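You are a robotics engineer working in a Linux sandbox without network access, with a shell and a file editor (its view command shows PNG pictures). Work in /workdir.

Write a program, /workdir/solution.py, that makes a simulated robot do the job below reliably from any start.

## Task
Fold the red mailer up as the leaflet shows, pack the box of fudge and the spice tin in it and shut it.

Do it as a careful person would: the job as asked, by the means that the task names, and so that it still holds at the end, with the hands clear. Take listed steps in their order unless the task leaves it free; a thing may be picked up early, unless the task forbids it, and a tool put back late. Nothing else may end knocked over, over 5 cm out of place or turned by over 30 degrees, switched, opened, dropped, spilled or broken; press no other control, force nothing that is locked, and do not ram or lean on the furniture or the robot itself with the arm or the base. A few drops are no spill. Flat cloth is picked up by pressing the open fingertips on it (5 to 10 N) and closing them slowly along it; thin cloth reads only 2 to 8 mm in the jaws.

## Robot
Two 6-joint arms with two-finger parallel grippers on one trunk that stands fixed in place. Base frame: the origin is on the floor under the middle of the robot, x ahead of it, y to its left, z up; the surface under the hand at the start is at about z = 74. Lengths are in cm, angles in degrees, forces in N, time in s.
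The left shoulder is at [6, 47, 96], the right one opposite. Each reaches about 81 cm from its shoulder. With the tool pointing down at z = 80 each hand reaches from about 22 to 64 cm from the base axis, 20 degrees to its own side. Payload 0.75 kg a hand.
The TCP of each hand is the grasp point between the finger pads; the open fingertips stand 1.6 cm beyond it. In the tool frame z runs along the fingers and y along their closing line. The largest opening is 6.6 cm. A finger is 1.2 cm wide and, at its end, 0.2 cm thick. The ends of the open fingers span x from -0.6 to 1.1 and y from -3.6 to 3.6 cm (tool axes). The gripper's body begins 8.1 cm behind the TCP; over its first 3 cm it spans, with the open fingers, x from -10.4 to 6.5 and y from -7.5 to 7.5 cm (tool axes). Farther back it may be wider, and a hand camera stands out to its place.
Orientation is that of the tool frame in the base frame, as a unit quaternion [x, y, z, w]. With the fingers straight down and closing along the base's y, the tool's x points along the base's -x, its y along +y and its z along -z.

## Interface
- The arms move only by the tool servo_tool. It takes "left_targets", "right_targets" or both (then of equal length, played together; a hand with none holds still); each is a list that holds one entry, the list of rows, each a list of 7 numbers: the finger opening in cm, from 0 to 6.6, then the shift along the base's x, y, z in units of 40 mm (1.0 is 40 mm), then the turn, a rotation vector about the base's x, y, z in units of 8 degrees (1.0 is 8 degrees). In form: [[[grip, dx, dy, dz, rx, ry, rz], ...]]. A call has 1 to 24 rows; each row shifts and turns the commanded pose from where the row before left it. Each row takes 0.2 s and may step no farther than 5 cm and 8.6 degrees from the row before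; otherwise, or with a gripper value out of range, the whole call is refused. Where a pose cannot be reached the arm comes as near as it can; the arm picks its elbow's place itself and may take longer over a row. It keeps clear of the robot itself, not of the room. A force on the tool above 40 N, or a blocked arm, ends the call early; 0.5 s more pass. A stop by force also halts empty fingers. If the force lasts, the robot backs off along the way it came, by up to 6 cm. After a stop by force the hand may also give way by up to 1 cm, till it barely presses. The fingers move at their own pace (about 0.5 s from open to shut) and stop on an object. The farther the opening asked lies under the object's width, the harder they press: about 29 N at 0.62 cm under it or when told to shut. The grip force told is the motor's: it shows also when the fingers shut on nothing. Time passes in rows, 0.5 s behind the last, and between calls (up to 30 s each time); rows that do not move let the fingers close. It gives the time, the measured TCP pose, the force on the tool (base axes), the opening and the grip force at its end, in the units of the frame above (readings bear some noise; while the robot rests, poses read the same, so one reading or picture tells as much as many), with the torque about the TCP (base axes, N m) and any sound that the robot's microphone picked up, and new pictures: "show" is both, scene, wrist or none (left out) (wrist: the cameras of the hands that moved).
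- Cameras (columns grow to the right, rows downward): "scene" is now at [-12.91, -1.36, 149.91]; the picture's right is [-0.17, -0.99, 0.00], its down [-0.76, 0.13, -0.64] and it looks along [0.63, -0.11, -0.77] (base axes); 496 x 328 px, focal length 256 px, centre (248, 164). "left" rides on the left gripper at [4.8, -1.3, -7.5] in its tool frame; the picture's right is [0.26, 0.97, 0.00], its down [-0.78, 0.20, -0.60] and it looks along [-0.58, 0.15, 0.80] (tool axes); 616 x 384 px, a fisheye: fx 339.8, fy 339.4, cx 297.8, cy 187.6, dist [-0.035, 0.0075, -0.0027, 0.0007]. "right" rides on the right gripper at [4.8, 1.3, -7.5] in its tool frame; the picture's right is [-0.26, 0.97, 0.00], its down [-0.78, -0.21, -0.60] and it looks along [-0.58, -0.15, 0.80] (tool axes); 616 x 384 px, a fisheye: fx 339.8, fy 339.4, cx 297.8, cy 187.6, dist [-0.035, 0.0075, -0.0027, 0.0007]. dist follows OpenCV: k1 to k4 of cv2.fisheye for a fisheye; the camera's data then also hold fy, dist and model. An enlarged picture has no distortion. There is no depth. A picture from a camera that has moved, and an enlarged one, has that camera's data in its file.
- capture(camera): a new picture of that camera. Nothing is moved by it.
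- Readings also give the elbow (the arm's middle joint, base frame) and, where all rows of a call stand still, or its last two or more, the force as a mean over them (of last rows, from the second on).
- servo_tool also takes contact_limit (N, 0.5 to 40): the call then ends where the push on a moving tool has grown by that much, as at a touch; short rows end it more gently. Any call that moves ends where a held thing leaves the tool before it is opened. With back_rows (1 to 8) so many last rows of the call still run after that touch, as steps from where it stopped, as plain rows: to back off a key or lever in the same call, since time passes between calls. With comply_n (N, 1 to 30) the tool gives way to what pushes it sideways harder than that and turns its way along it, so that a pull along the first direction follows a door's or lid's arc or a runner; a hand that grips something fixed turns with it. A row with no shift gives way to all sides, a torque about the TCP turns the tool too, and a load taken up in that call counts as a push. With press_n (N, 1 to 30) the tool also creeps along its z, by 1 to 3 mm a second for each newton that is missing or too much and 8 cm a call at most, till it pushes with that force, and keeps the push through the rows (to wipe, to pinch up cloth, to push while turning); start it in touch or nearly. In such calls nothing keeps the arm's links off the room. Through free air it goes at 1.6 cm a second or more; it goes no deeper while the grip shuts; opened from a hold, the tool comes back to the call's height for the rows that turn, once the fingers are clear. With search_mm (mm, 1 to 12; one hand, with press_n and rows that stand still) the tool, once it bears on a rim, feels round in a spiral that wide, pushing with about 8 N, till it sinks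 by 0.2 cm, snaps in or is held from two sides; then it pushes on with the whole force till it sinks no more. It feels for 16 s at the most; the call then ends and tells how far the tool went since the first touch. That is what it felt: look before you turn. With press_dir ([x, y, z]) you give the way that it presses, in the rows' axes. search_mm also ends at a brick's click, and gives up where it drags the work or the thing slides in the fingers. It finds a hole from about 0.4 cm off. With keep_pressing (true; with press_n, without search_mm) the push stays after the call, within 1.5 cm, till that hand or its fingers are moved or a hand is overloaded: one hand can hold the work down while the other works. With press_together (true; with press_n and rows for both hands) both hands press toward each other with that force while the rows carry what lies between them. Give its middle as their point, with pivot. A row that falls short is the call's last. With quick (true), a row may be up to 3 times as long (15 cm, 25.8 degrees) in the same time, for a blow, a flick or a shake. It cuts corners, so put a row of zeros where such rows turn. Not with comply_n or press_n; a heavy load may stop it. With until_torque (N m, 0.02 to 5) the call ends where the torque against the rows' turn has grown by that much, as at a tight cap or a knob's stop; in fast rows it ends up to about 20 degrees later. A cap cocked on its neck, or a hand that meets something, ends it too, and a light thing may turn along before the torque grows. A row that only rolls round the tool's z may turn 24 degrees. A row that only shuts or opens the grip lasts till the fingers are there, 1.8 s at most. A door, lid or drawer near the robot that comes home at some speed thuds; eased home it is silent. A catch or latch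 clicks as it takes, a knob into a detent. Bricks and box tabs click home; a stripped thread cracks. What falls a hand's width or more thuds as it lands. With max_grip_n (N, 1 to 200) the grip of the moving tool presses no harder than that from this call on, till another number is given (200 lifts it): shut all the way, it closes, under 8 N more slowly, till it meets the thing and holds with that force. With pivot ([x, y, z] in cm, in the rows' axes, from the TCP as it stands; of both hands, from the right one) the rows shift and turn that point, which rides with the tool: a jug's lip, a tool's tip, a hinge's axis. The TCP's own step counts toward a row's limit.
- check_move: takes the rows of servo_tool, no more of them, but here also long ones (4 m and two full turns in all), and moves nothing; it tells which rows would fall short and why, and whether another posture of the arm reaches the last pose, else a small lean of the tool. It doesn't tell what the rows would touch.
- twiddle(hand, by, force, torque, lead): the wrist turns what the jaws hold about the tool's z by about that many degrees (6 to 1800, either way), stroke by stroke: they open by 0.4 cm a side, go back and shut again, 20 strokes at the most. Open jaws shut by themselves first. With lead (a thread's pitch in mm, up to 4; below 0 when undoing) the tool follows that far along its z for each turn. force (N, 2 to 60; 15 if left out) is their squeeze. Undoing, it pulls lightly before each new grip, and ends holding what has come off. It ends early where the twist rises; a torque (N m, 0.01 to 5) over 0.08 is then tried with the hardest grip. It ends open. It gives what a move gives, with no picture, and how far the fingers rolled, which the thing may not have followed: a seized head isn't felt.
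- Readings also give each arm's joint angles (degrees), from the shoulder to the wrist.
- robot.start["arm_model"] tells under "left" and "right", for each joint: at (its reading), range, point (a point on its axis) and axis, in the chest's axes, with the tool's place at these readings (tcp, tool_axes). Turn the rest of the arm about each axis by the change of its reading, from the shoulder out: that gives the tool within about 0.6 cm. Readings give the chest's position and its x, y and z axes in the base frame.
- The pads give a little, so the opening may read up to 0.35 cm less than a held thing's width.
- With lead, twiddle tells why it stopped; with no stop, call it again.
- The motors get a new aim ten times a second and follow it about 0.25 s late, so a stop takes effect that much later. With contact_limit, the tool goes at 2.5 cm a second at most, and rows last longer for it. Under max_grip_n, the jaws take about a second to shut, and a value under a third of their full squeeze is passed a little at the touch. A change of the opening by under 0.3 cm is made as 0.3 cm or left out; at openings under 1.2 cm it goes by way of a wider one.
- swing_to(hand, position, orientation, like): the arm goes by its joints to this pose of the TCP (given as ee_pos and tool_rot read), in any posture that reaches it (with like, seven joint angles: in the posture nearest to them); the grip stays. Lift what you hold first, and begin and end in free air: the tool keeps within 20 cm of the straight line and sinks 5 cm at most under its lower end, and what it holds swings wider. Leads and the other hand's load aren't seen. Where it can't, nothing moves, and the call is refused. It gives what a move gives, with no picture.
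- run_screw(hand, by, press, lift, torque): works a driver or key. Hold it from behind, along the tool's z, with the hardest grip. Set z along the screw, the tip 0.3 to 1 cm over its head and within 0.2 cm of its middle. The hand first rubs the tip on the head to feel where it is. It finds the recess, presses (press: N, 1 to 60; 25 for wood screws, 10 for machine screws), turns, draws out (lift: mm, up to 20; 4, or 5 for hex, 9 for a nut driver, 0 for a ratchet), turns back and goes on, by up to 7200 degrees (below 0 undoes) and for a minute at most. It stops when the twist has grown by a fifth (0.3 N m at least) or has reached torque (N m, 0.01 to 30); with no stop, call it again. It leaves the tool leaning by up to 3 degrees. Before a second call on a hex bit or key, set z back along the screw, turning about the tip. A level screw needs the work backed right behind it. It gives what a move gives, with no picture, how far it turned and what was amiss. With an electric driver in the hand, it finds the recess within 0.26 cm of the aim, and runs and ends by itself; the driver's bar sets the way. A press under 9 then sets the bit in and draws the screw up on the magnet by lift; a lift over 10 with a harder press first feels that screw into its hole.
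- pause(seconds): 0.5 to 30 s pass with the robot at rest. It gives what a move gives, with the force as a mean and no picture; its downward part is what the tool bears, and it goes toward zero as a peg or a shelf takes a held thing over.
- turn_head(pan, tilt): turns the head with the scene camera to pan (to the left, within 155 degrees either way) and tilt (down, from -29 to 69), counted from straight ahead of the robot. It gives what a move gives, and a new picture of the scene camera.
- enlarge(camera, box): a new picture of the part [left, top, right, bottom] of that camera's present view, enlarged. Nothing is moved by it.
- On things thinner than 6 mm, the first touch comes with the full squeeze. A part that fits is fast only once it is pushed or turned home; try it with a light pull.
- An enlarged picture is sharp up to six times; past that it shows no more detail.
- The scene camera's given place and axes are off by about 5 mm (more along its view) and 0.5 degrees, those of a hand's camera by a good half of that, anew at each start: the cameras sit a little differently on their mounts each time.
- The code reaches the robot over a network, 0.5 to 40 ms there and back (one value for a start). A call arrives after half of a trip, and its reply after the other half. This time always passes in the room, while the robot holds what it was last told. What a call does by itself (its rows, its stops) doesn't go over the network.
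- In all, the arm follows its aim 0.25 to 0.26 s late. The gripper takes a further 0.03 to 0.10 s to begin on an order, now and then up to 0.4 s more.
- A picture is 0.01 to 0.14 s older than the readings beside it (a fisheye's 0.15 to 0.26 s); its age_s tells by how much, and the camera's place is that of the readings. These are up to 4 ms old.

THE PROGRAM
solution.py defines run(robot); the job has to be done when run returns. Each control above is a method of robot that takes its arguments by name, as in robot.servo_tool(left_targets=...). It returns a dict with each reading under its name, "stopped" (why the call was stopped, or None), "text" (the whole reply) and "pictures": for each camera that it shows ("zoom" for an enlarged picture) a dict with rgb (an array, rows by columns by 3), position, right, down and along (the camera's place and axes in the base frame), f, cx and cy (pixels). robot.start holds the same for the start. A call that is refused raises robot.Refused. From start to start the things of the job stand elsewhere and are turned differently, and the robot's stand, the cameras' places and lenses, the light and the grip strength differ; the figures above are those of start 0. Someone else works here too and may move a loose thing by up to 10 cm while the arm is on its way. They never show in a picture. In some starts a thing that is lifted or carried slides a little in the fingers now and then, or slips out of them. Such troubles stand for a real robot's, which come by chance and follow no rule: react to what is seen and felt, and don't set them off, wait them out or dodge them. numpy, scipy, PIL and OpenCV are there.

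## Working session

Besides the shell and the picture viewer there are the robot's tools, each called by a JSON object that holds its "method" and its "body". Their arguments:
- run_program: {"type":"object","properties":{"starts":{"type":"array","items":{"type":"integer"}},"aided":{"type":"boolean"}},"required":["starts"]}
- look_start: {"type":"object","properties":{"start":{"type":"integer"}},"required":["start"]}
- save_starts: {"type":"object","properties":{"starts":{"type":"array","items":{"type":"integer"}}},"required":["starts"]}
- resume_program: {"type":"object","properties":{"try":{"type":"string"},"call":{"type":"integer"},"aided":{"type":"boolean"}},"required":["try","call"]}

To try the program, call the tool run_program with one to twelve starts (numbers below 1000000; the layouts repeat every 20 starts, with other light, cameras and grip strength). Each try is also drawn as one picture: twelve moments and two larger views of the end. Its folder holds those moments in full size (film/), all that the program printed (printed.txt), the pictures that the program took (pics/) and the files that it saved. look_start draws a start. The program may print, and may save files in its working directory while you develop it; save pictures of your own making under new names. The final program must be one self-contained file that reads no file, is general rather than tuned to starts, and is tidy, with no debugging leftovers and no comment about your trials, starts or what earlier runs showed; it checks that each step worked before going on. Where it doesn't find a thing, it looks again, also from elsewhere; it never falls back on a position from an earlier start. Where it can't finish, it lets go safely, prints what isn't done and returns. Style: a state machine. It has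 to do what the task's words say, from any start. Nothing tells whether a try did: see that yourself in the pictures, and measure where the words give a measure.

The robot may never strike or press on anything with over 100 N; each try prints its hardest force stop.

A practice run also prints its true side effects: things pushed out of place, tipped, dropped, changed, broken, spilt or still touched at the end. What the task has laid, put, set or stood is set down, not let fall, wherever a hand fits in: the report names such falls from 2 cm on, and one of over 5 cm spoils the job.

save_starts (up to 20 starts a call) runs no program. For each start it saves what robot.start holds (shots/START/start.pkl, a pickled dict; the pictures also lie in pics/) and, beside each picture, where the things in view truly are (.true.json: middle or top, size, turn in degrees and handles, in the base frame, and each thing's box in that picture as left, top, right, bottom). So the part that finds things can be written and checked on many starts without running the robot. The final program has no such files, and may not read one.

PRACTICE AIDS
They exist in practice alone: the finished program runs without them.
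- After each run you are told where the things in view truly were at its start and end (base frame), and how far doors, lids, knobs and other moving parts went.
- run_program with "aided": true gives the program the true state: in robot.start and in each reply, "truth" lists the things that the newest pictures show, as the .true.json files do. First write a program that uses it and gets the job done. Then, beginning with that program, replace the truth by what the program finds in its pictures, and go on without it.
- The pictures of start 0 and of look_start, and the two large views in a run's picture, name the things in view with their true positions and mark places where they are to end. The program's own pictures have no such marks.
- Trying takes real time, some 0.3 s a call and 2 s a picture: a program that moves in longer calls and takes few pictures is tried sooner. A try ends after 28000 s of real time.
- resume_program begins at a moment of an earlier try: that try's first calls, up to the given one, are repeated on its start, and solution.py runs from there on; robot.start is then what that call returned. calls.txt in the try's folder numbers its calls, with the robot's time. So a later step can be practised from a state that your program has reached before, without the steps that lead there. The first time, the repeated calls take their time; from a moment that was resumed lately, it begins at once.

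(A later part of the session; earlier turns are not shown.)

```bash
cd /workdir; ls; wc -l src/*.py; cat dev/build.sh; cat dev/e0.py; cat dev/fk.sh; ls runs | tail -5
```

```text
__pycache__
dev
geo0.py
pics
runs
shots
solution.py
src
start0
   219 src/a_core.py
   248 src/b_arms.py
   140 src/c_model.py
   221 src/d_calib.py
   226 src/d_sight.py
    90 src/e_eyes.py
   204 src/f_poses.py
   159 src/g_plan.py
   262 src/h_moves.py
   221 src/i_fold.py
   326 src/j_pack.py
   108 src/k_lid.py
   251 src/l_job.py
  2675 total
#!/bin/bash
cd /workdir; cat src/[a-y]_*.py dev/aid.py dev/aid2.py "$@" dev/watchdog.py > solution.py; python3 -m py_compile solution.py && echo built
WALL=9000; ATTEMPTS=4
#!/bin/bash
# fk.sh A B: fake runs in two processes
cd /workdir
OMP_NUM_THREADS=1 timeout 560 python3 dev/fake.py "$1" > /tmp/fa.txt 2>&1 &
OMP_NUM_THREADS=1 timeout 560 python3 dev/fake.py "$2" > /tmp/fb.txt 2>&1
wait; cat /tmp/fa.txt /tmp/fb.txt | cut -c1-200
049_start22
049_start27
049_start30
049_start49
049_start63
```

```bash
cd /workdir; cat src/l_job.py
```

```text
# --------------------------------------------------------------------------
# The job as a state machine
# --------------------------------------------------------------------------
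ATTEMPTS = 6
STANDING = {"lid": 4, "back": 1.5}


class Job(Folding, Packing, Closing):
    """Each state starts and ends with the hands free, checks its own result and names the next state."""

    def __init__(self, rig):
        super().__init__(rig)
        self.keep_out = None

    def survey(self):
        """find the mailer and the goods"""
        for pan in (3, 28, -22):
            blank = find_mailer(self.eyes.turn_head(pan, 54), Mailer(35, 10, -90), 180)
            if blank:
                break
        else:
            raise Trouble("did not find the mailer")
        self.mailer = self.eyes.calibrate(blank, ASIDE)
        view = self.eyes.scene()
        self.room, self.items = Room(view, self.mailer), {}
        self.search([FUDGE, TIN])
        self.room = Room(view, self.mailer, self.items.values())
        self.plan = Plan(self.rig, self.room)
        return self.clear_table

    def make_room(self):
        """Set aside the goods that lie where the card or the fingers will pass."""
        for _ in range(9):
            self.find_goods()
            in_the_way = [item for item in self.items.values() if self.keep_out(item.points).min() < 1.0]
            if not in_the_way:
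                self.withdraw(*HANDS)
                return
            self.shift(min(in_the_way, key=lambda item: from_shoulder("left", item.p)), self.keep_out)
        raise Trouble("could not make room for the mailer")

    def clear_table(self):
        """set the goods aside"""
        before, self.keep_out = self.mailer, Distances(self.plan.swept(self.mailer))
        self.make_room()
        self.look(slack=1.5)
        return self.front_wall if apart(before, self.mailer) < 2.0 else self.clear_table

    def front_wall(self):
        """fold the front wall up"""
        self.make_room()
        self.bring("front wall")
        self.pin(FRONT_PINS[0])
        self.pry("right", FRONT_EDGE)
        self.let_go("left")
        self.look(slack=1.2, loose={"front": 8})
        self.pin(FRONT_PINS[1])
        self.crease("right", FRONT_WALL, FRONT_CREASE, 30)
        self.expect({"front ear L": -12.0, "front ear R": -12.0})
        self.let_go("left")
        self.withdraw("left")
        self.look(slack=1.2, loose={"front": 12, "front ear L": 5, "front ear R": 5})
        if self.mailer.angles["front"] < 60:
            raise Trouble("the front wall did not stay up")
        self.expect({"front": FRONT_REST})
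        return self.front_ears

    def front_ears(self):
        """fold the front ears in"""
        if not self.rig["right"].can_reach(front_pinch(self.mailer, "R")):
            self.bring("left front ear")
        self.pinch_front_wall("R")
        self.carry(["right"], "left front ear")
        self.look(slack=1.2)
        self.fold_front_ear("L")
        self.look(loose={"front ear L": 10})
        self.pinch_front_wall("L")
        self.release_front_wall("R")
        self.carry(["left"], "right front ear")
        self.look(slack=1.2)
        self.fold_front_ear("R")
        self.carry(["left"], "back ears")
        self.release_front_wall("L")
        self.withdraw(*HANDS)
        self.look(slack=1.2, loose={"front ear L": 5, "front ear R": 10})
        if min(self.mailer.angles["front ear " + side] for side in SIDES) < 75:
            raise Trouble("a front ear did not stay in")
        return self.back_ears

    def back_ears(self):
        """fold the back ears in"""
        self.make_room()
        for side, hand in reversed(HAND_OF.items()):
            fold = BACK_EARS[side]
            if self.mailer.angles[fold.name] < 75:
                self.bring("back ears")
                self.pin(EAR_PINS[side])
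                self.pry(hand, fold)
                self.crease(hand, fold, EAR_CREASE, 3)
                self.let_go(OTHER[hand])
                self.withdraw(*HANDS)
                self.look(slack=1.2, loose={fold.name: 10})
                if self.mailer.angles[fold.name] < 75:
                    raise Trouble("a back ear did not stay in")
        return self.left_side

    def left_side(self):
        """fold the back wall and the left wall"""
        self.make_room()
        if self.mailer.angles["back"] < 25:
            self.bring("back ears")
            self.pinch_back_ears(FIRST_PINCHES)
            self.turn_back_wall(HANDS, BACK_HALFWAY, 8, BACK_HALFWAY + 1)
            self.carry(HANDS, "left side")
            self.let_go("left", 2.4)
            self.look(slack=1.2, loose={"back": 4})
        else:
            self.look(slack=1.2, loose={"back": 20})
            self.bring("left side")
        self.pinch_back_ears({"L": SECOND_PINCH})
        self.let_go("right", 2.4)
        self.come_down({"right": astride(self.mailer, "R", CARD, 3.0, 0.4)}, above=0.5)
        self.push_down("right", 4)
        self.hold_down("right", 18)
        self.note("astride")
        self.turn_back_wall(["left"], 89, 1.3, 64)
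        self.clamp_ears()
        self.let_go("left", 2.4, 88.0)
        self.expect({"back ear L": 93.0})
        heard = self.rig.clicks
        self.raise_side("L")
        self.roll_side("L")
        self.seat_wall("L", heard)
        self.let_go("right", 2.4)
        self.let_go("left", 2.4)
        self.withdraw(*HANDS)
        self.look(slack=1.5, loose=STANDING)
        return self.right_side

    def right_side(self):
        """fold the right wall"""
        self.make_room()
        self.bring("right side")
        self.come_down({"left": wall_pinch(self.mailer, "L", 0.8, 2.6)}, above=0.3, height=84.0)
        self.rig.line("left", wall_pinch(self.mailer, "L", 0.8, 1.5), step=0.3)
        self.clamp("left")
        self.check_pinch("left", "the left wall", 3)
        heard = self.rig.clicks
        self.raise_side("R")
        self.roll_side("R")
        self.let_go("left", 2.4)
        self.seat_wall("R", heard)
        self.let_go("right", 2.4)
        self.withdraw(*HANDS)
        self.look(slack=1.5, loose=STANDING)
        return self.pack_goods

    def pack_goods(self):
        """pack the fudge and the tin"""
        for _ in range(14):
            self.packed |= {goods for goods in PACKED if goods not in {*self.items, *self.packed} and self.seen_in_box(goods)}
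            if self.packed == set(PACKED):
                return self.shut_lid
            self.find_goods()
            item = next(self.items[goods] for goods in PACKED if goods in self.items)
            grasp = self.packing_grasp(item)
            if grasp is None:
                places = [self.mailer, *(self.box_for(hand) for hand in HANDS)]
                self.shift(item, Distances(grown(footprint([corners for m in places for corners in m.corners()]), 6.0)))
            elif self.box_for(grasp.hand) is not self.mailer:
                self.bring("pack " + grasp.hand)
            else:
                self.pack(grasp)
                self.withdraw(grasp.hand)
                self.look(slack=1.2, loose=STANDING)
        raise Trouble("could not pack the goods")

    def shut_lid(self):
        """fold the wings and the flap in and shut the lid"""
        self.bring("lid")
        angles = self.mailer.angles
        self.expect({"back": 90.0, "lid": 0.0, "flap": min(angles["flap"], 55.0), "wing R": min(angles["wing R"], 100.0)})
        if angles["wing R"] < 80:
            self.hold_lid("L")
            self.look()
            self.fold_wing("R")
            self.leave_lid("L", (-2.8, 2.0, 4.0), (8.0, 2.0, 4.0))
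        else:
            self.fold_wing("R")
        self.look()
        if angles["wing L"] < 80:
            self.fold_wing("L")
            self.leave_lid("L", *LEAVING)
            self.look()
        self.fold_flap()
        self.leave_lid("R", *LEAVING)
        self.look()
        self.hold_wall_top()
        self.lower_lid()
        self.let_go("right")
        self.withdraw("right")
        return self.press_home

    def press_home(self):
        """press the lid home"""
        self.look(slack=1.2)
        self.press_lid()
        self.withdraw(*HANDS)
        self.look(slack=1.2)
        self.see_lid()
        if self.mailer.angles["lid"] < 84:
            raise Trouble("the lid did not stay down")
        return None

    def let_everything_go(self):
        """Put back what is carried, and take the hands away; one that holds the mailer goes last."""
        if self.load:
            self.put_back()
        for hand in sorted(HANDS, key=lambda hand: self.rig[hand].grip == SHUT):
            self.let_go(hand, min(OPEN, self.rig[hand].width + 1.6), 86.0)
        if self.room:
            self.withdraw(*HANDS)

    def recover(self):
        """After a trouble: free the hands and see how things lie now."""
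        try:
            self.let_everything_go()
            if self.room:
                self.look(slack=2.0, loose={name: 8 for name, angle in self.mailer.angles.items() if 0 < angle and abs(angle - 90) > 1.5})
        except Trouble as trouble:
            print(f"Trouble while letting go: {trouble}.")

    def run(self):
        state, failures = self.survey, 0
        while state:
            try:
                state, failures = state(), 0
            except Trouble as trouble:
                print(f"Trouble at '{state.__doc__}': {trouble}.")
                failures += 1
                self.recover()
                if failures == ATTEMPTS:
                    print(f"Not done: {state.__doc__}, and all that follows.")
                    return
        print("The mailer is folded, packed and shut.")


def run(robot):
    Job(Rig(robot)).run()
```

```bash
cd /workdir; cat src/j_pack.py
```

```text
# --------------------------------------------------------------------------
# Picking the goods up and setting them down
# --------------------------------------------------------------------------
Grasp = namedtuple("Grasp", "hand item pitch")
Load = namedtuple("Load", "hand held home")
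PACKING_ROLL = -100.0
RAISED = {hand: moved(pose, [2.0, 20.0 * MIRROR[hand], 8.0]) for hand, pose in ASIDE.items()}
LOOKING_IN = {hand: (np.array([47.0, -25.0 * s, 96.0]), hand_frame([0, 0, 0], [1, 0, 0], [0, -s, 0]), OPEN) for hand, s in MIRROR.items()}


def holding(held, goal, unpitch=0.0):
    """The hand's pose that brings a held item to a goal."""
    R = goal.R @ rot_y(unpitch) @ held.R.T
    return goal.p - R @ held.p, R, SHUT


def from_shoulder(hand, point):
    return np.linalg.norm((point - SHOULDER[hand])[..., :2], axis=-1)


def fingers_on(hand, point, turn):
    """Fingertips on a point, leaning toward the shoulder as far as the distance asks for."""
    back = toward_shoulder(hand, point)
    lean, camera = np.interp(from_shoulder(hand, point), [58, 63, 67.5, 70, 72.5], [0, 17, 32, 41, 50]), rot_z(turn) @ back
    return tips_at(point, hand_frame(lean * back, np.cross(UP, camera), camera), 1.0)


class Packing(Moves):
    """Moves on the fudge and the tin."""

    def __init__(self, rig):
        super().__init__(rig)
        self.items, self.packed, self.load = {}, set(), None

    def others(self, item):
        return [other for goods, other in self.items.items() if goods is not item.goods]

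    def sight(self, goods, near, radius):
        """Look for one of the goods round a point with the scene camera."""
        camera = self.eyes.zoom(np.array([*near[:2], TABLE]), radius + 6)
        item = find_item(camera, goods, disc(near, radius))
        return item and (fit_item(camera, item, [0.8, 0.8, 0, 0, 0, 8]) or item)

    def search(self, wanted):
        """Search the table for some goods with the scene camera, the hands aside, and then with the hands' cameras."""
        for poses, cameras in ((ASIDE, ["scene"]), (RAISED, ["scene", *HANDS]), (LOOKING_IN, HANDS)):
            self.travel(poses)
            for name in cameras:
                camera = self.eyes.zoom(np.array([38.0, 0.0, TABLE]), 42) if name == "scene" else self.eyes.hand(name)
                for goods in wanted:
                    item = find_item(camera, goods, self.room.top)
                    item = item and (self.sight(goods, item.p, 5.0) or (item if name in HANDS else None))
                    print("   search", name, goods.name, item and (f1(item.p), f1(item.yaw)))  # dev
                    if item:
                        self.items[goods] = item
                wanted = [goods for goods in wanted if goods not in self.items]
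                if not wanted:
                    return
        raise Trouble("did not find the " + " or the ".join(goods.name for goods in wanted))

    def find_goods(self):
        """Search for the goods whose place is unknown or is seen to be bare."""
        view = self.eyes.scene()
        self.items = {goods: item for goods, item in self.items.items()
                      if is_green(sample(view["image"], project(view, (item.points + item.p) / 2))).mean() < 0.6}
        missing = [goods for goods in PACKED if goods not in self.items and goods not in self.packed]
        if missing:
            self.withdraw(*HANDS)
            self.search(missing)

    def sight_from(self, hand, item, radius):
        """Look for an item with a hand's camera, which also tells the hand's height; the item's turn changes as little as it can."""
        camera = self.eyes.hand(hand)
        seen = fit_item(camera, find_item(camera, item.goods, disc(item.p, radius)) or item, [0.8, 0.8, 0.6, 0, 0, 8])
        if seen is None or np.linalg.norm((seen.p - item.p)[:2]) > 2.0:
            raise Trouble(f"the {item.goods.name} is not where it was")
        self.rig[hand].base[2] += np.clip(item.p[2] - seen.p[2], -0.5, 0.5)
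        print("   height corrected by", f1(item.p[2] - seen.p[2], 2))  # dev
        return Item.lying(item.goods, *seen.p[:2], item.yaw + (wrap(seen.yaw - item.yaw, 180) if item.goods is FUDGE else 0))

    def finger_room(self, hand, item, pitch, mailer=None):
        """How far a hand that takes an item keeps from everything else; below 0 where it cannot reach."""
        pose = grasp_at(item, pitch)
        if not self.rig[hand].can_reach([pose, moved(pose, 4 * UP), moved(pose, 9 * UP)], 4):
            return -1.0
        return min([(mailer or self.mailer).clearance([pose, moved(pose, 5 * UP)]) - 1.0, self.room.gap(hand_cloud(pose)) - 0.5]
                   + [distance_to_hand(other.points, pose) for other in self.others(item)])

    def plan_grasp(self, item, hands=HANDS, pitches=(PITCH, 20.0, 27.0, 33.0, 38.0), mailer=None):
        """The best way to take an item, which is turned to suit it, or None."""
        options = []
        for hand in hands:
            for turn in range(0, 360, 180 if item.goods is FUDGE else 15):
                turned = item.changed(np.array([0, 0, 0, 0, 0, turn]))
                for pitch in pitches:
                    room = self.finger_room(hand, turned, pitch, mailer)
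                    if room > 0.3:
                        q = self.rig[hand].joints(*grasp_at(turned, pitch)[:2])
                        merit = min(room, 2.0) + min(joint_margin(q), 30) / 20 - pitch / 7 - abs(q[5] - PACKING_ROLL) / 110
                        options.append((merit, Grasp(hand, turned, pitch)))
                        break
        return max(options, key=lambda option: option[0])[1] if options else None

    def lies_safely(self, item, keep_out=None):
        """Whether an item would lie well on the table, clear of the other one and of some map cells."""
        points = item.points
        return (self.room.past_edge(points).max() < -2.0 and self.room.gap(points) > 2.5 and (keep_out is None or keep_out(points).min() > 3.0)
                and all(cdist(points, other.points).min() > 3.5 for other in self.others(item)))

    def find_spot(self, grasp, taker, pitches, keep_out=None):
        """The nearest place to set a grasped item down from which the hand `taker` can take it again, or None."""
        hand, item, pitch = grasp
        start = self.rig[hand].joints(*grasp_at(item, pitch)[:2])

        def twist(placed):
            q = self.rig[hand].joints(*grasp_at(placed, pitch)[:2])
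            return np.inf if q is None else np.abs(q - start).max()

        spots = np.stack(np.meshgrid(MAP_X[::4], MAP_Y[::4], [TABLE]), -1).reshape(-1, 3)
        spots = spots[(self.room.past_edge(spots) < -4.5) & (from_shoulder(hand, spots) < 60) & (from_shoulder(taker, spots) < 59)]
        for spot in sorted(spots, key=lambda spot: np.linalg.norm(spot - item.p)):
            away = np.degrees(np.arctan2(*(spot - SHOULDER[hand])[1::-1]))
            for placed in sorted((Item.lying(item.goods, *spot[:2], away + turn) for turn in range(-60, 61, 30)), key=twist):
                if self.lies_safely(placed, keep_out) and self.finger_room(hand, placed, pitch) > 1.5 and self.plan_grasp(placed, [taker], pitches):
                    return placed
        return None

    def holds(self, hand, goods):
        return abs(self.rig[hand].width - goods.width + 0.1) < 0.5

    def pick(self, grasp):
        """Take an item off the table; its place is forgotten until it is set down."""
        hand, item, pitch = grasp
        rig, arm = self.rig, self.rig[hand]
        del self.items[item.goods]
        self.withdraw(OTHER[hand])
        self.come_down({hand: grasp_at(item, pitch)}, above=5.5)
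        for radius in (6.0, 1.5, 1.5):
            item = self.sight_from(hand, item, radius)
            off = grasp_at(item, pitch)[0] - arm.pose[0]
            print("   seen", f1(item.p, 2), f1(item.yaw), "off", f1(off, 2))  # dev
            if radius < 2 and abs(off @ item.R[:, 1]) < 0.25:
                break
            rig.line(hand, moved(grasp_at(item, pitch), 2.6 * UP), free=True, settle=1)
        rig.line(hand, moved(grasp_at(item, pitch), 0.5 * UP), step=0.5, free=True)
        self.push_down(hand, 3)
        self.note("on table")
        if arm.tips[2] > TABLE + 1.3:
            raise Trouble(f"a finger came down on the {item.goods.name}")
        for force in (6, 9):
            if arm.tips[2] > TABLE + 0.45:
                self.push_down(hand, force)
                self.note("pushed on")
        rig.line(hand, moved(arm.pose, 0.25 * UP), free=True)
        rig.follow({hand: [moved(arm.target, 0, SHUT)]}, settle=8, max_grip_n=item.goods.squeeze)
        self.note("gripped")
        if not self.holds(hand, item.goods):
            raise Trouble(f"the fingers missed the {item.goods.name}")
        p, R, _ = arm.pose
        self.load = Load(hand, Item(item.goods, [(item.p - p) @ R[:, 0], 0.0, PAD[2]], R.T @ item.R), item)
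        rig.line(hand, moved(arm.target, 1.5 * UP), moved(arm.target, 3.2 * UP), free=True, carrying=True)

    def check_load(self):
        if not self.holds(self.load.hand, self.load.held.goods):
            raise Trouble(f"the {self.load.held.goods.name} slipped out of the fingers")

    def see_load(self):
        """Find how the carried item sits in the fingers, with the hand's camera."""
        hand, held, _ = self.load
        self.check_load()
        seen = fit_item(in_axes(self.eyes.hand(hand), *self.rig[hand].pose[:2]), held, [0.7, 0.1, 0.3, 1.0, 7.0, 1.5])
        print("   in hand", f1(held.p, 2), "->", seen and (f1(seen.p, 2), f1(to_rotvec(held.R.T @ seen.R))))  # dev
        self.load = self.load._replace(held=seen or held)

    def bear(self, pose):
        """Carry the load to a pose of the hand."""
        hand, held, _ = self.load
        self.rig.follow({hand: self.route(hand, pose, held=held)}, free=True, carrying=True)
        self.check_load()

    def set_down(self, *way, outward=0.0):
        """Lower the load along some poses and then till it rests, and let go; with `outward`, only the finger on that side moves."""
        hand, arm = self.load.hand, self.rig[self.load.hand]
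        if way:
            self.rig.line(hand, *way, step=0.6, carrying=True)
        self.push_down(hand, 3, rows=6 if way else 24)
        self.note("set down")
        self.load = None
        self.open_fingers(hand, min(OPEN, arm.width + 0.6), 0.25 * outward)

    def lay_down(self, spot):
        """Carry the load low over the table and leave it at a spot."""
        hand, pose = self.load.hand, holding(self.load.held, spot)
        self.bear(moved(pose, 3.4 * UP))
        self.set_down(moved(pose, 0.6 * UP))
        self.items[spot.goods] = spot
        self.let_go(hand, OPEN)
        self.note("transferred")

    def put_back(self):
        """Leave what is still carried where it was taken from, or failing that right below the hand."""
        hand, held, home = self.load
        try:
            self.check_load()
            if self.mailer.clearance([self.rig[hand].pose]) < 3.0:
                self.rise(hand, height=82.0, carrying=True)
            self.lay_down(home)
        except Trouble:
            if self.load and self.holds(hand, held.goods):
                self.set_down()
        self.load = None

    def drawing_way(self, item, step):
        """A hand and its way with the fingertips on an item that is drawn by a step, or None."""
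        for inward in (0.0, 0.8, 1.6):
            for hand in sorted(HANDS, key=lambda hand: from_shoulder(hand, item.p)):
                first = item.p + inward * toward_shoulder(hand, item.p) + (item.goods.height / 2 + 0.3) * UP
                for turn in (0, 45, -45, 90, -90):
                    way = [fingers_on(hand, first + f * step, turn) for f in np.linspace(0, 1, 2 + int(np.linalg.norm(step) / 0.5))]
                    keys = [*way[::4], way[-1], moved(way[0], 7 * UP), moved(way[-1], 7 * UP)]
                    if (self.rig[hand].can_reach(keys, 0.5) and self.mailer.clearance(keys) > 1.0
                            and min(self.room.gap(hand_cloud(pose)) for pose in keys) > 0.5):
                        return hand, way
        return None

    def plan_draw(self, item):
        """A hand and a way that draw an item over free table to where it can be taken, or None."""
        card = Distances(footprint(self.mailer.corners()))

        def room(shift):
            points = item.points + shift
            return min(card(points).min(), self.room.gap(points), -self.room.past_edge(points).max(),
                       *[cdist(points, other.points).min() for other in self.others(item)])

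        for length in (5.0, 8.0, 11.0, 14.0):
            for step in sorted((length * rot_z(a)[:, 0] for a in range(0, 360, 20)), key=lambda step: min(from_shoulder(hand, item.p + step) for hand in HANDS)):
                if (all(room(f * step) > min(1.0, room(0.0) - 0.3) for f in (0.25, 0.5, 0.75, 1.0))
                        and self.plan_grasp(Item(item.goods, item.p + 0.8 * step, item.R), pitches=(PITCH, 27.0))):
                    option = self.drawing_way(item, step)
                    if option:
                        return option
        return None

    def draw(self, item, hand, way):
        """Press the fingertips on an item's top, draw it along and look where it has got to."""
        rig, arm, force = self.rig, self.rig[hand], 0.6 * item.goods.squeeze
        del self.items[item.goods]
        self.withdraw(OTHER[hand])
        self.come_down({hand: way[0]}, above=0.6)
        self.push_down(hand, 3, rows=12)
        self.note("on top")
        if arm.tips[2] > TABLE + item.goods.height / 2:
            rig.follow({hand: [moved(pose, UP * (arm.pose[0] - way[0][0])[2]) for pose in way]}, settle=2, press_n=force, press_dir=[0.0, 0.0, -1.0])
        self.note("drawn")
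        self.withdraw(hand)
        self.search([item.goods])

    def move_box_from(self, item):
        """Take the box to the planned place that is farthest from an item."""
        stage = max(("pack left", "pack right"), key=lambda stage: np.linalg.norm(self.plan.places[stage].at(0, 0) - item.p))
        if self.mailer.angles["inner L"] < 80 or apart(self.mailer, self.plan.places[stage]) < 2.0:
            raise Trouble(f"the {item.goods.name} is out of reach")
        self.withdraw(*HANDS)
        self.move_box(stage)
        self.look(slack=1.5)

    def shift(self, item, keep_out):
        """One step toward having an item clear of some map cells and easy to take.

        It goes straight there or by way of the other hand; what cannot be taken is drawn, or the box is moved out of the way.
        """
        grasps = sorted(filter(None, (self.plan_grasp(item, [hand]) for hand in HANDS)), key=lambda grasp: grasp.pitch)
        options = [(grasp, grasp.hand, [PITCH], keep_out) for grasp in grasps] + [(grasp, OTHER[grasp.hand], [PITCH, 20.0], None) for grasp in grasps]
        for grasp, *wish in options:
            spot = self.find_spot(grasp, *wish)
            if spot:
                print("   shift", item.goods.name, grasp.hand, grasp.pitch, f1(item.p), "to", f1(spot.p), f1(spot.yaw), "for", wish[0])  # dev
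                self.pick(grasp)
                self.lay_down(spot)
                return
        option = self.plan_draw(item)
        if option:
            self.draw(item, *option)
        else:
            self.move_box_from(item)

    def box_for(self, hand):
        """The box as it has to lie for a hand to pack it."""
        goal = self.plan.places["pack " + hand]
        return self.mailer if self.plan.suits("pack " + hand, self.mailer) else Mailer(goal.x, goal.y, goal.yaw, self.mailer.angles)

    def packing_grasp(self, item):
        """A way to take an item for packing, if possible without moving the box; or None."""
        hands = sorted(HANDS, key=lambda hand: apart(self.box_for(hand), self.mailer))
        return next(filter(None, (self.plan_grasp(item, [hand], (PITCH, 20.0), self.box_for(hand)) for hand in hands)), None)

    def pack(self, grasp):
        """Take an item, lift it over the side wall and set it down in the box."""
        hand, goods = grasp.hand, grasp.item.goods
        rig, arm, (U, V, _) = self.rig, self.rig[hand], self.mailer.axes.T
        self.pick(grasp)
        self.see_load()
        unpitch = next((a for a in (0, 5, 10, 15, 20, 25) for pose in [holding(self.load.held, packed(self.mailer, goods), a)]
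                        if arm.can_reach([pose, moved(pose, 7 * UP)]) and pose[1][:, 2] @ V < sind(19)), 0)

        def over(back, height, u=PACKED[goods][0]):
            return moved(holding(self.load.held, packed(self.mailer, goods, back), unpitch), height * UP + (u - PACKED[goods][0]) * U)

        low, high = over(2.0, 3.0, 18 * MIRROR[hand]), over(2.0, 7.3, 16 * MIRROR[hand])
        self.bear(low if arm.can_reach([low]) else high)
        rig.line(hand, high, over(2.0, 7.3), step=2.0, free=True, carrying=True)
        self.look(hand, loose={"lid": 4, "back": 1.5})
        self.see_load()
        self.set_down(over(0.0, 7.3), over(0.0, 0.3), moved(over(0.0, 0.2), -0.85 * U * (goods is TIN)), outward=U * (goods is TIN))
        rig.line(hand, moved(arm.pose, 2.5 * UP), moved(arm.pose, 8.5 * UP - 1.0 * np.sign(PACKED[goods][0]) * U - V), free=True)
        self.note("packed")

    def seen_in_box(self, goods):
        """Whether something pale lies on an item's half of the red floor."""
        m, side = self.mailer, np.sign(PACKED[goods][0])
        camera = self.eyes.zoom(m.at(0, 0, 3), 12)
        rgb = sample(camera["image"], project(camera, [[m.at(side * u, v, 2.2) for u in np.arange(0.8, 7, 0.4)] for v in np.arange(-1.5, 4.5, 0.4)]))
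        print("   pale", f1(np.mean(rgb[..., 1] > 0.52 * rgb[..., 0]), 2))  # dev
        return np.mean(rgb[..., 1] > 0.52 * rgb[..., 0]) > 0.2
```

```bash
cd /workdir; cat src/k_lid.py; cat src/i_fold.py
```

```text
# --------------------------------------------------------------------------
# Shutting the lid
# --------------------------------------------------------------------------
class Closing(Moves):
    """Moves on the lid, its wings and its flap."""

    def hold_lid(self, side):
        """Pinch the standing lid from the side, over its flat wing."""
        hand = HAND_OF[side]
        ready, near, *hold = wing_sweep(self.mailer, side, ((8.5, 2.5, 5.0), (-2.8, 2.5, 5.0), (-2.8, 0.8, 1.6), (-2.8, 0.0, SHUT)))
        self.travel({hand: ready})
        self.rig.line(hand, near, step=1.5, free=True)
        self.rig.line(hand, *hold, step=0.5, settle=4, max_grip_n=200)
        self.note("lid held")
        self.check_pinch(hand, "the lid", 1)

    def fold_wing(self, side):
        """Sweep a wing over and pinch it to the lid."""
        hand = HAND_OF[side]
        ready, *sweep = wing_sweep(self.mailer, side, ((8.0, -2.8, 1.5), *SWEEP))
        self.travel({hand: ready})
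        self.rig.line(hand, sweep[0], step=1.5, free=True)
        self.rig.follow({hand: through(sweep[:-1], 0.8)})
        self.rig.line(hand, sweep[-1], step=0.5, settle=3, max_grip_n=200)
        self.note("wing pinched")
        self.check_pinch(hand, "the wing", 2)
        self.expect({"wing " + side: 170.0})

    def leave_lid(self, side, *steps):
        self.rig.line(HAND_OF[side], *wing_sweep(self.mailer, side, steps), step=0.9, free=True)
        self.expect({"wing " + side: min(self.mailer.angles["wing " + side], 94.0)})
        self.note("lid left")

    def fold_flap(self):
        """With the lid held: sweep the flap over and keep it and the lid in a wedge."""
        beside, *sweep = flap_sweep(self.mailer)
        self.travel({"left": beside})
        self.rig.line("left", sweep[0], step=1.5, free=True)
        wide, snug = (wedge(self.mailer, 0.0, slack=slack) for slack in (2.0, 0.0))
        for part in (sweep[:4], sweep[3:5], sweep[4:], [sweep[-1], wide]):
            self.rig.follow({"left": through(part, 0.8)}, settle=1)
        self.rig.line("left", snug, step=0.25, settle=1)
        self.expect({"flap": FLAP_ANGLE - 3})
        self.note("flap")
        print("   wedge lag", f1(self.rig["left"].pose[0] - snug[0], 2))  # dev
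        if self.rig["left"].pose[0][2] > snug[0][2] + 0.6:
            raise Trouble("the flap did not fold far enough")

    def hold_wall_top(self):
        self.come_down({"right": wall_top(self.mailer)}, above=0.5)
        self.rig.press("right", 4)
        self.rig.press("right", 15, keep_pressing=True)
        self.note("wall top held")

    def tuck_flap(self):
        """Lower the lid in the wedge till the flap is behind the front wall; returns by how much the command leads the hand."""
        m, lead = self.mailer, np.zeros(3)
        self.rig.follow({"left": [wedge(m, angle) for angle in range(4, 41, 4)]})
        for flap in FLAP_ANGLE + np.array([0, 4, 8]):
            for angles in (range(42, 49, 3), range(51, 59, 2), range(59, TUCKED + 1, 2)):
                self.rig.follow({"left": [moved(wedge(m, angle, flap), lead) for angle in angles]}, settle=1)
                lead = self.rig.insist("left", wedge(m, angles[-1], flap), lead)
                print("   lead", f1(lead, 2))  # dev
                self.note("lowering")
            if np.linalg.norm(wedge(m, TUCKED, flap)[0] - self.rig["left"].pose[0]) < 0.5:
                return lead
            self.rig.follow({"left": [wedge(m, angle, flap) for angle in range(TUCKED - 3, 39, -3)]})
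            lead = np.zeros(3)
        raise Trouble("something keeps the lid from going down")

    def lower_lid(self):
        """Tuck the flap in, let it go, and push the lid on down with the rear fingertip."""
        m, lead = self.mailer, self.tuck_flap()
        for steps in (((TUCKED, 5.5, -12, 5.6), (TUCKED + 3, 6.0, -6)), ((80, 6.4, 0), (88, 6.8, 6))):
            self.rig.line("left", *[moved(on_lid(m, *step), lead * UP) for step in steps], step=0.5)
            self.note("shutting")
        self.rise("left", height=TABLE + 10.5)
        self.expect({"lid": 85.0, "flap": 92.0, "wing L": 90.0, "wing R": 90.0})

    def press_lid(self):
        """Press the lid home near its front edge."""
        arm = self.rig["left"]
        self.come_down({"left": lid_front(self.mailer)}, above=2.2, height=85.0)
        self.rig.line("left", moved(arm.target, -2.0 * UP), step=0.3)
        self.push_down("left", 6)
        self.push_down("left", 14, rows=10)
        self.rig.call("pause", seconds=15)
        self.note("pressed")
        self.let_go("left")
        self.expect({"lid": 90.0, "flap": 90.0})

    def see_lid(self):
        """Find the lid's angle from the white frame printed on it; a lid that hides the frame counts as half open."""
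        camera = self.eyes.zoom(self.mailer.at(0, 0, 5), 14)
        u, v = np.meshgrid(np.arange(-8.4, 8.45, 0.1), np.arange(-6.0, 6.05, 0.1))
        off_line = np.maximum(np.abs(u) - 6.68, np.abs(v) - 4.29)[12:-12, 12:-12].astype("f4")

        def likeness(angle, turn):
            R, t = self.mailer.changed((0, 0, turn), {"back": 90.0, "lid": angle}).panel_poses()["lid"]
            rgb = np.nan_to_num(sample(camera["image"], project(camera, np.dstack([u, v + 17.14, 0 * u - CARD / 2]) @ R.T + t)))
            return np.nan_to_num(cv2.matchTemplate(rgb[..., 1] / (rgb[..., 0] + 1), np.exp(-(off_line / 0.15) ** 2), cv2.TM_CCOEFF_NORMED,
                                                   mask=(np.abs(off_line) < 0.55).astype("f4")), posinf=0).max()

        score, angle = max((likeness(angle, turn), angle) for angle in range(96, 50, -2) for turn in (-2, -1, 0, 1, 2))
        self.expect({"lid": float(angle) if score > 0.5 else 45.0})
        self.note(f"lid seen {angle} {score:.2f}")


# --------------------------------------------------------------------------
# Folding the walls
# --------------------------------------------------------------------------
class Folding(Moves):
    """Moves on the walls and their ears."""

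    def edge_height(self, fold):
        return fold.length * sind(max(0.0, min(edge_angle(self.mailer, fold), 90.0)))

    def lift_edge(self, hand, fold, last, force):
        """Press a pad against a panel's edge and rise with it to an angle; says whether the edge came along."""
        m, arm, clear = self.mailer, self.rig[hand], self.edge_height(fold)
        first, inward = np.degrees(np.arcsin(clear / fold.length)), -m.axes @ [*fold.out, 0.0]
        contact = finger_at(m, fold, first, 0.0, min(1.2, clear - 0.3))
        self.rig.line(hand, moved(contact, 0.5 * UP - 0.9 * inward), moved(contact, 0.1 * UP - 0.7 * inward), step=0.5, free=True)
        if clear < 0.9:
            self.rig.press(hand, 3.0, -UP, rows=9)
        level = arm.pose[0][2]

        def drawn_in(height):
            return fold.length * cosd(first) - np.sqrt(fold.length**2 - min(clear + height, 0.95 * fold.length) ** 2)

        shift = ((contact[0] - arm.pose[0]) @ inward + force / 8) * inward
        for _ in range(25):
            if not self.rig.nudge(hand, shift):
                break
            risen, felt = arm.pose[0][2] - level, -arm.force @ inward
            print(f"      risen {risen:.2f} ahead {(arm.pose[0] - contact[0]) @ inward - drawn_in(risen):.2f} F {f1(arm.force,0)}")  # dev
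            if (arm.pose[0] - contact[0]) @ inward > drawn_in(risen) + 1.5 + min(1.2, clear):
                break
            if clear + risen > fold.length * sind(last) - 0.2:
                self.note("lifted")
                return True
            step = (0.5 if risen < 1.5 else 0.8) * (felt > 0.8 * force - 1)
            follow = drawn_in(risen + step) - drawn_in(risen)
            shift = step * UP + (follow + np.clip((force - felt) / 12, -0.3, 0.5)) * inward
        self.note("slipped")
        return False

    def let_edge_go(self, hand, fold):
        arm, out = self.rig[hand], self.mailer.axes @ [*fold.out, 0.0]
        self.rig.line(hand, moved(arm.pose, ((finger_at(self.mailer, fold, 0, 1.6)[0] - arm.pose[0]) @ out) * out), step=0.8, free=True)

    @contextmanager
    def below(self, hand, fold):
        """After a trouble, a hand below a panel slides out sideways, so that it does not lift the mailer as it rises."""
        try:
            yield
        except Trouble:
            self.let_edge_go(hand, fold)
            raise

    def pry(self, hand, fold):
        """Bend a flat panel up just enough for a pad to get below its edge."""
        for attempt in range(7):
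            if self.rig[hand].tips[2] > TABLE + 6:
                self.come_down({hand: finger_at(self.mailer, fold, 0.0, 0.8)}, above=1.5)
            elif attempt:
                self.rig.line(hand, moved(finger_at(self.mailer, fold, 0.0, 1.0), 1.5 * UP), step=1.5, free=True)
            self.look(hand, loose={fold.name: 8} if self.mailer.angles[fold.name] else {})
            if self.edge_height(fold) > 0.9:
                return
            lifted = self.lift_edge(hand, fold, 40, fold.force)
            self.let_edge_go(hand, fold)
            self.expect({fold.name: 15.0 if lifted else 5.0})
            if lifted:
                return
        raise Trouble(f"could not lift the edge of the panel '{fold.name}'")

    def get_under(self, hand, fold, angle):
        """Raise a pried panel on a pad."""
        for _ in range(4):
            ready = finger_at(self.mailer, fold, edge_angle(self.mailer, fold), 1.0)
            self.rig.line(hand, moved(ready, 0.5 * UP), step=1.5, free=True)
            self.look(hand, loose={fold.name: 8})
            pried = self.edge_height(fold) > 0.9
            lifted = self.lift_edge(hand, fold, angle, 4.5 if pried else fold.force)
            if lifted and pried:
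                return
            self.let_edge_go(hand, fold)
            self.expect({fold.name: max(self.mailer.angles[fold.name], 18.0 if lifted else 5.0)})
        raise Trouble(f"could not get under the panel '{fold.name}'")

    def crease(self, hand, fold, angle, seconds):
        """Fold a pried panel well over, hold it there so that the crease sets, and let it come back."""
        self.get_under(hand, fold, 48)
        m, rest = self.mailer, 0.6 * (angle - 13)
        depth = min(1.3, fold.length * sind(55) - (self.rig[hand].pose[0] - finger_at(m, fold, 0)[0])[2])
        back = [(a, 0.0) for a in np.arange(angle - 10, rest, -14)] + [(rest, 0.6), (rest, 1.2)]
        with self.below(hand, fold):
            self.rig.follow({hand: [finger_at(m, fold, a, 0.0, np.interp(a, [55, 80], [max(0.6, depth), 1.3]))
                                    for a in (*range(57, int(angle) - 3, 6), angle)]}, settle=2)
            self.rig.call("pause", seconds=seconds)
            self.note("creased")
            self.rig.follow({hand: [finger_at(m, fold, a, gap, 1.3) for a, gap in back]}, free=True)
        self.rise(hand)
        self.expect({fold.name: rest + 4})

    def pinch_front_wall(self, side):
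        hand, (ready, *pinch) = HAND_OF[side], front_pinch(self.mailer, side)
        self.come_down({hand: ready}, above=0.0)
        self.rig.line(hand, *pinch, step=0.5, settle=4, max_grip_n=200)
        self.note("wall pinched")
        self.check_pinch(hand, "the front wall", 1)
        self.expect({"front": FRONT_REST})

    def fold_front_ear(self, side):
        """Sweep a front ear round with one finger, pinch it to the wall for a moment and let it come back upright."""
        hand, sweep = HAND_OF[side], ear_sweep(self.mailer, side)
        self.come_down({hand: sweep[0]}, above=0.0)
        self.rig.follow({hand: through(sweep[:-1], 0.7)})
        self.rig.line(hand, sweep[-1], step=0.5, settle=1, max_grip_n=200)
        self.note("ear pinched")
        self.check_pinch(hand, "the front ear", 2)
        self.rig.line(hand, *sweep[-2:3:-1], step=1.0, free=True)
        self.rise(hand)
        self.expect({"front ear " + side: 94.0})
        self.note("ear left")

    def release_front_wall(self, side):
        hand = HAND_OF[side]
        self.rig.line(hand, *front_pinch(self.mailer, side)[1::-1], step=0.7, free=True)
        self.rise(hand)

    def pinch_back_ears(self, pinches):
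        """pinches: for each side, the spot and the hand's lean."""
        poses = {HAND_OF[side]: back_ear_pinch(self.mailer, side, *pinch) for side, pinch in pinches.items()}
        self.come_down({hand: moved(pose, -0.6 * MIRROR[hand] * self.mailer.axes[:, 0], 3.2) for hand, pose in poses.items()}, above=0.0, height=84.0)
        self.rig.follow({hand: through([self.rig[hand].target, pose], 0.2) for hand, pose in poses.items()}, settle=3, max_grip_n=200)
        self.note("ears pinched")
        for side in pinches:
            self.check_pinch(HAND_OF[side], "the back ear", 1)
            self.expect({"back ear " + side: 90.0})

    def turn_back_wall(self, hands, goal, within, limit):
        """Turn the back wall up by pinched ears until it is seen at an angle; the table keeps the base from turning along."""
        m, turned = self.mailer, 0.0
        poses = {hand: self.rig[hand].target for hand in hands}
        for _ in range(4):
            lack = goal - self.mailer.angles["back"]
            if abs(lack) < within:
                return
            step = min(lack, limit - turned)
            angles = turned + np.linspace(0, step, 2 + int(abs(step) / 3))[1:]
            self.rig.follow({hand: [round_back_crease(m, pose, angle) for angle in angles] for hand, pose in poses.items()}, settle=1)
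            turned += step
            self.expect({"back": goal - 1})
            self.note("back wall")
            self.look(loose={"back": 6})
        if abs(goal - self.mailer.angles["back"]) > 3 * within:
            raise Trouble("could not raise the back wall")

    def clamp_ears(self):
        """From astride them, clamp the right ears: that holds the mailer and its back wall."""
        m, arm = self.mailer, self.rig["right"]
        self.push_down("right", 3)
        self.rig.line("right", moved(arm.pose, 0.8 * UP), astride(m, "R", 1.2, 1.2), astride(m, "R", 0.8, 1.2), step=0.4, free=True)
        self.clamp("right")
        self.check_pinch("right", "the ears", 1)
        self.expect({"back ear R": 90.0, "front ear R": 90.0})

    def raise_side(self, side):
        """Bend a side up against the ears and fold the strip at its top over, so that both creases set."""
        hand, fold = HAND_OF[side], SIDE_WALLS[side]
        self.pry(hand, fold)
        self.get_under(hand, fold, 40)
        m = self.mailer
        steps = ((78, 7, 26, 1.5), (68, 4, 19, 1.5), (66, 4, 18, 3.3), (66, 4, 18, 5.1), (78, 5, 19, 5.1), (90, 7, 22, 5.1))
        back = ((88, 88, 24, 0), (82, 76, 20, 0), (76, 66, 18, 0), (70, 58, 16, 0), (62, 52, 15, 0), (54, 50, 14, 0), (48, 48, 13, 0.8))
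        with self.below(hand, fold):
            self.rig.follow({hand: [side_push(m, side, a, 10, 35, np.interp(a, [3, 45], [1.0, 1.5])) for a in np.arange(3, 88, 3)]})
            self.note("upright")
            self.rig.line(hand, *[side_push(m, side, *step, 0.0, WIDE) for step in steps], step=0.5)
            self.note("raised")
            self.rig.follow({hand: [side_push(m, side, 92, top, 34, 5.1, -0.15, WIDE) for top in np.arange(12, 103, 5)]})
            self.rig.call("pause", seconds=5)
            self.note("top folded")
            self.rig.follow({hand: [side_push(m, side, *angles, 5.1, gap, WIDE) for *angles, gap in back]}, free=True)
        self.rise(hand, height=90.0)
        self.expect({"outer " + side: 88.0, "top " + side: 45.0, "inner " + side: 18.0, "front ear " + side: 93.0, "back ear " + side: 93.0})
        self.note("side raised")

    def roll_side(self, side):
        """Push a creased side upright and roll its inner wall over the ears."""
        m, hand = self.mailer, HAND_OF[side]
        self.come_down({hand: side_roll(m, side, 50, 50, 15, 3.0, 18, OPEN, 2.5)}, above=0.0, height=88.0)
        self.rig.line(hand, *[side_roll(m, side, *angles, 3.0, 18, OPEN, 0.3) for angles in ((50, 50, 15), (65, 54, 18), (78, 58, 21), (91, 62, 23))], step=0.5)
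        steps = ((70, 25, 3.0, 18), (86, 32, 3.3, 16), (93, 41, 4.0, 12), (95, 50, 5.2, 6))
        self.rig.line(hand, *[side_roll(m, side, 91, *step) for step in steps], side_foot(m, side, 4.2), step=0.4)
        self.note("down")
        self.touch(hand)
        for opening in (2.6, 1.8, 1.2):
            self.rig.line(hand, side_foot(m, side, opening), step=0.1)
        self.note("rolled")

    def seat_wall(self, side, heard):
        """Drag a rolled inner wall down between the pads till its tabs click; heard counts the clicks before the roll.

        A wall that stays thick has its tabs caught on the base short of their slots, and is squeezed at its foot.
        """
        hand = HAND_OF[side]
        rig, arm = self.rig, self.rig[hand]
        for squeeze, height in ((9, 2.4), (12, 2.4), (12, 2.8), (16, 3.4), (7, 3.4), (12, 2.4), (12, 3.8), (16, 4.2), (16, 4.2)):
            if rig.clicks > heard:
                break
            loose = arm.width + 0.5
            rig.line(hand, moved(arm.pose, 0, loose), moved(arm.pose, (TABLE + height - arm.tips[2]) * UP, loose), step=0.4)
            rig.follow({hand: [moved(arm.target, 0, SHUT)]}, settle=6, max_grip_n=squeeze)
            self.note("squeezed")
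            if arm.width > 1.12:
                rig.line(hand, moved(arm.pose, 0, arm.width + 0.5), side_foot(self.mailer, side, arm.width + 0.5), step=0.4)
                rig.follow({hand: [moved(side_foot(self.mailer, side, 1.0), 0, SHUT)]}, settle=8, max_grip_n=200)
                self.note("foot squeezed")
            else:
                rig.line(hand, moved(arm.target, (height - 0.4) * (0.2 * toward_shoulder(hand, arm.tips) - UP)), step=0.3)
                self.note("dragged")
        if rig.clicks == heard:
            raise Trouble(f"the tabs of the {hand} wall did not click")
        self.expect({f"{name} {side}": 90.0 for name in ("outer", "top", "inner", "front ear", "back ear")} | {"front": 89.0, "back": 89.0})
```

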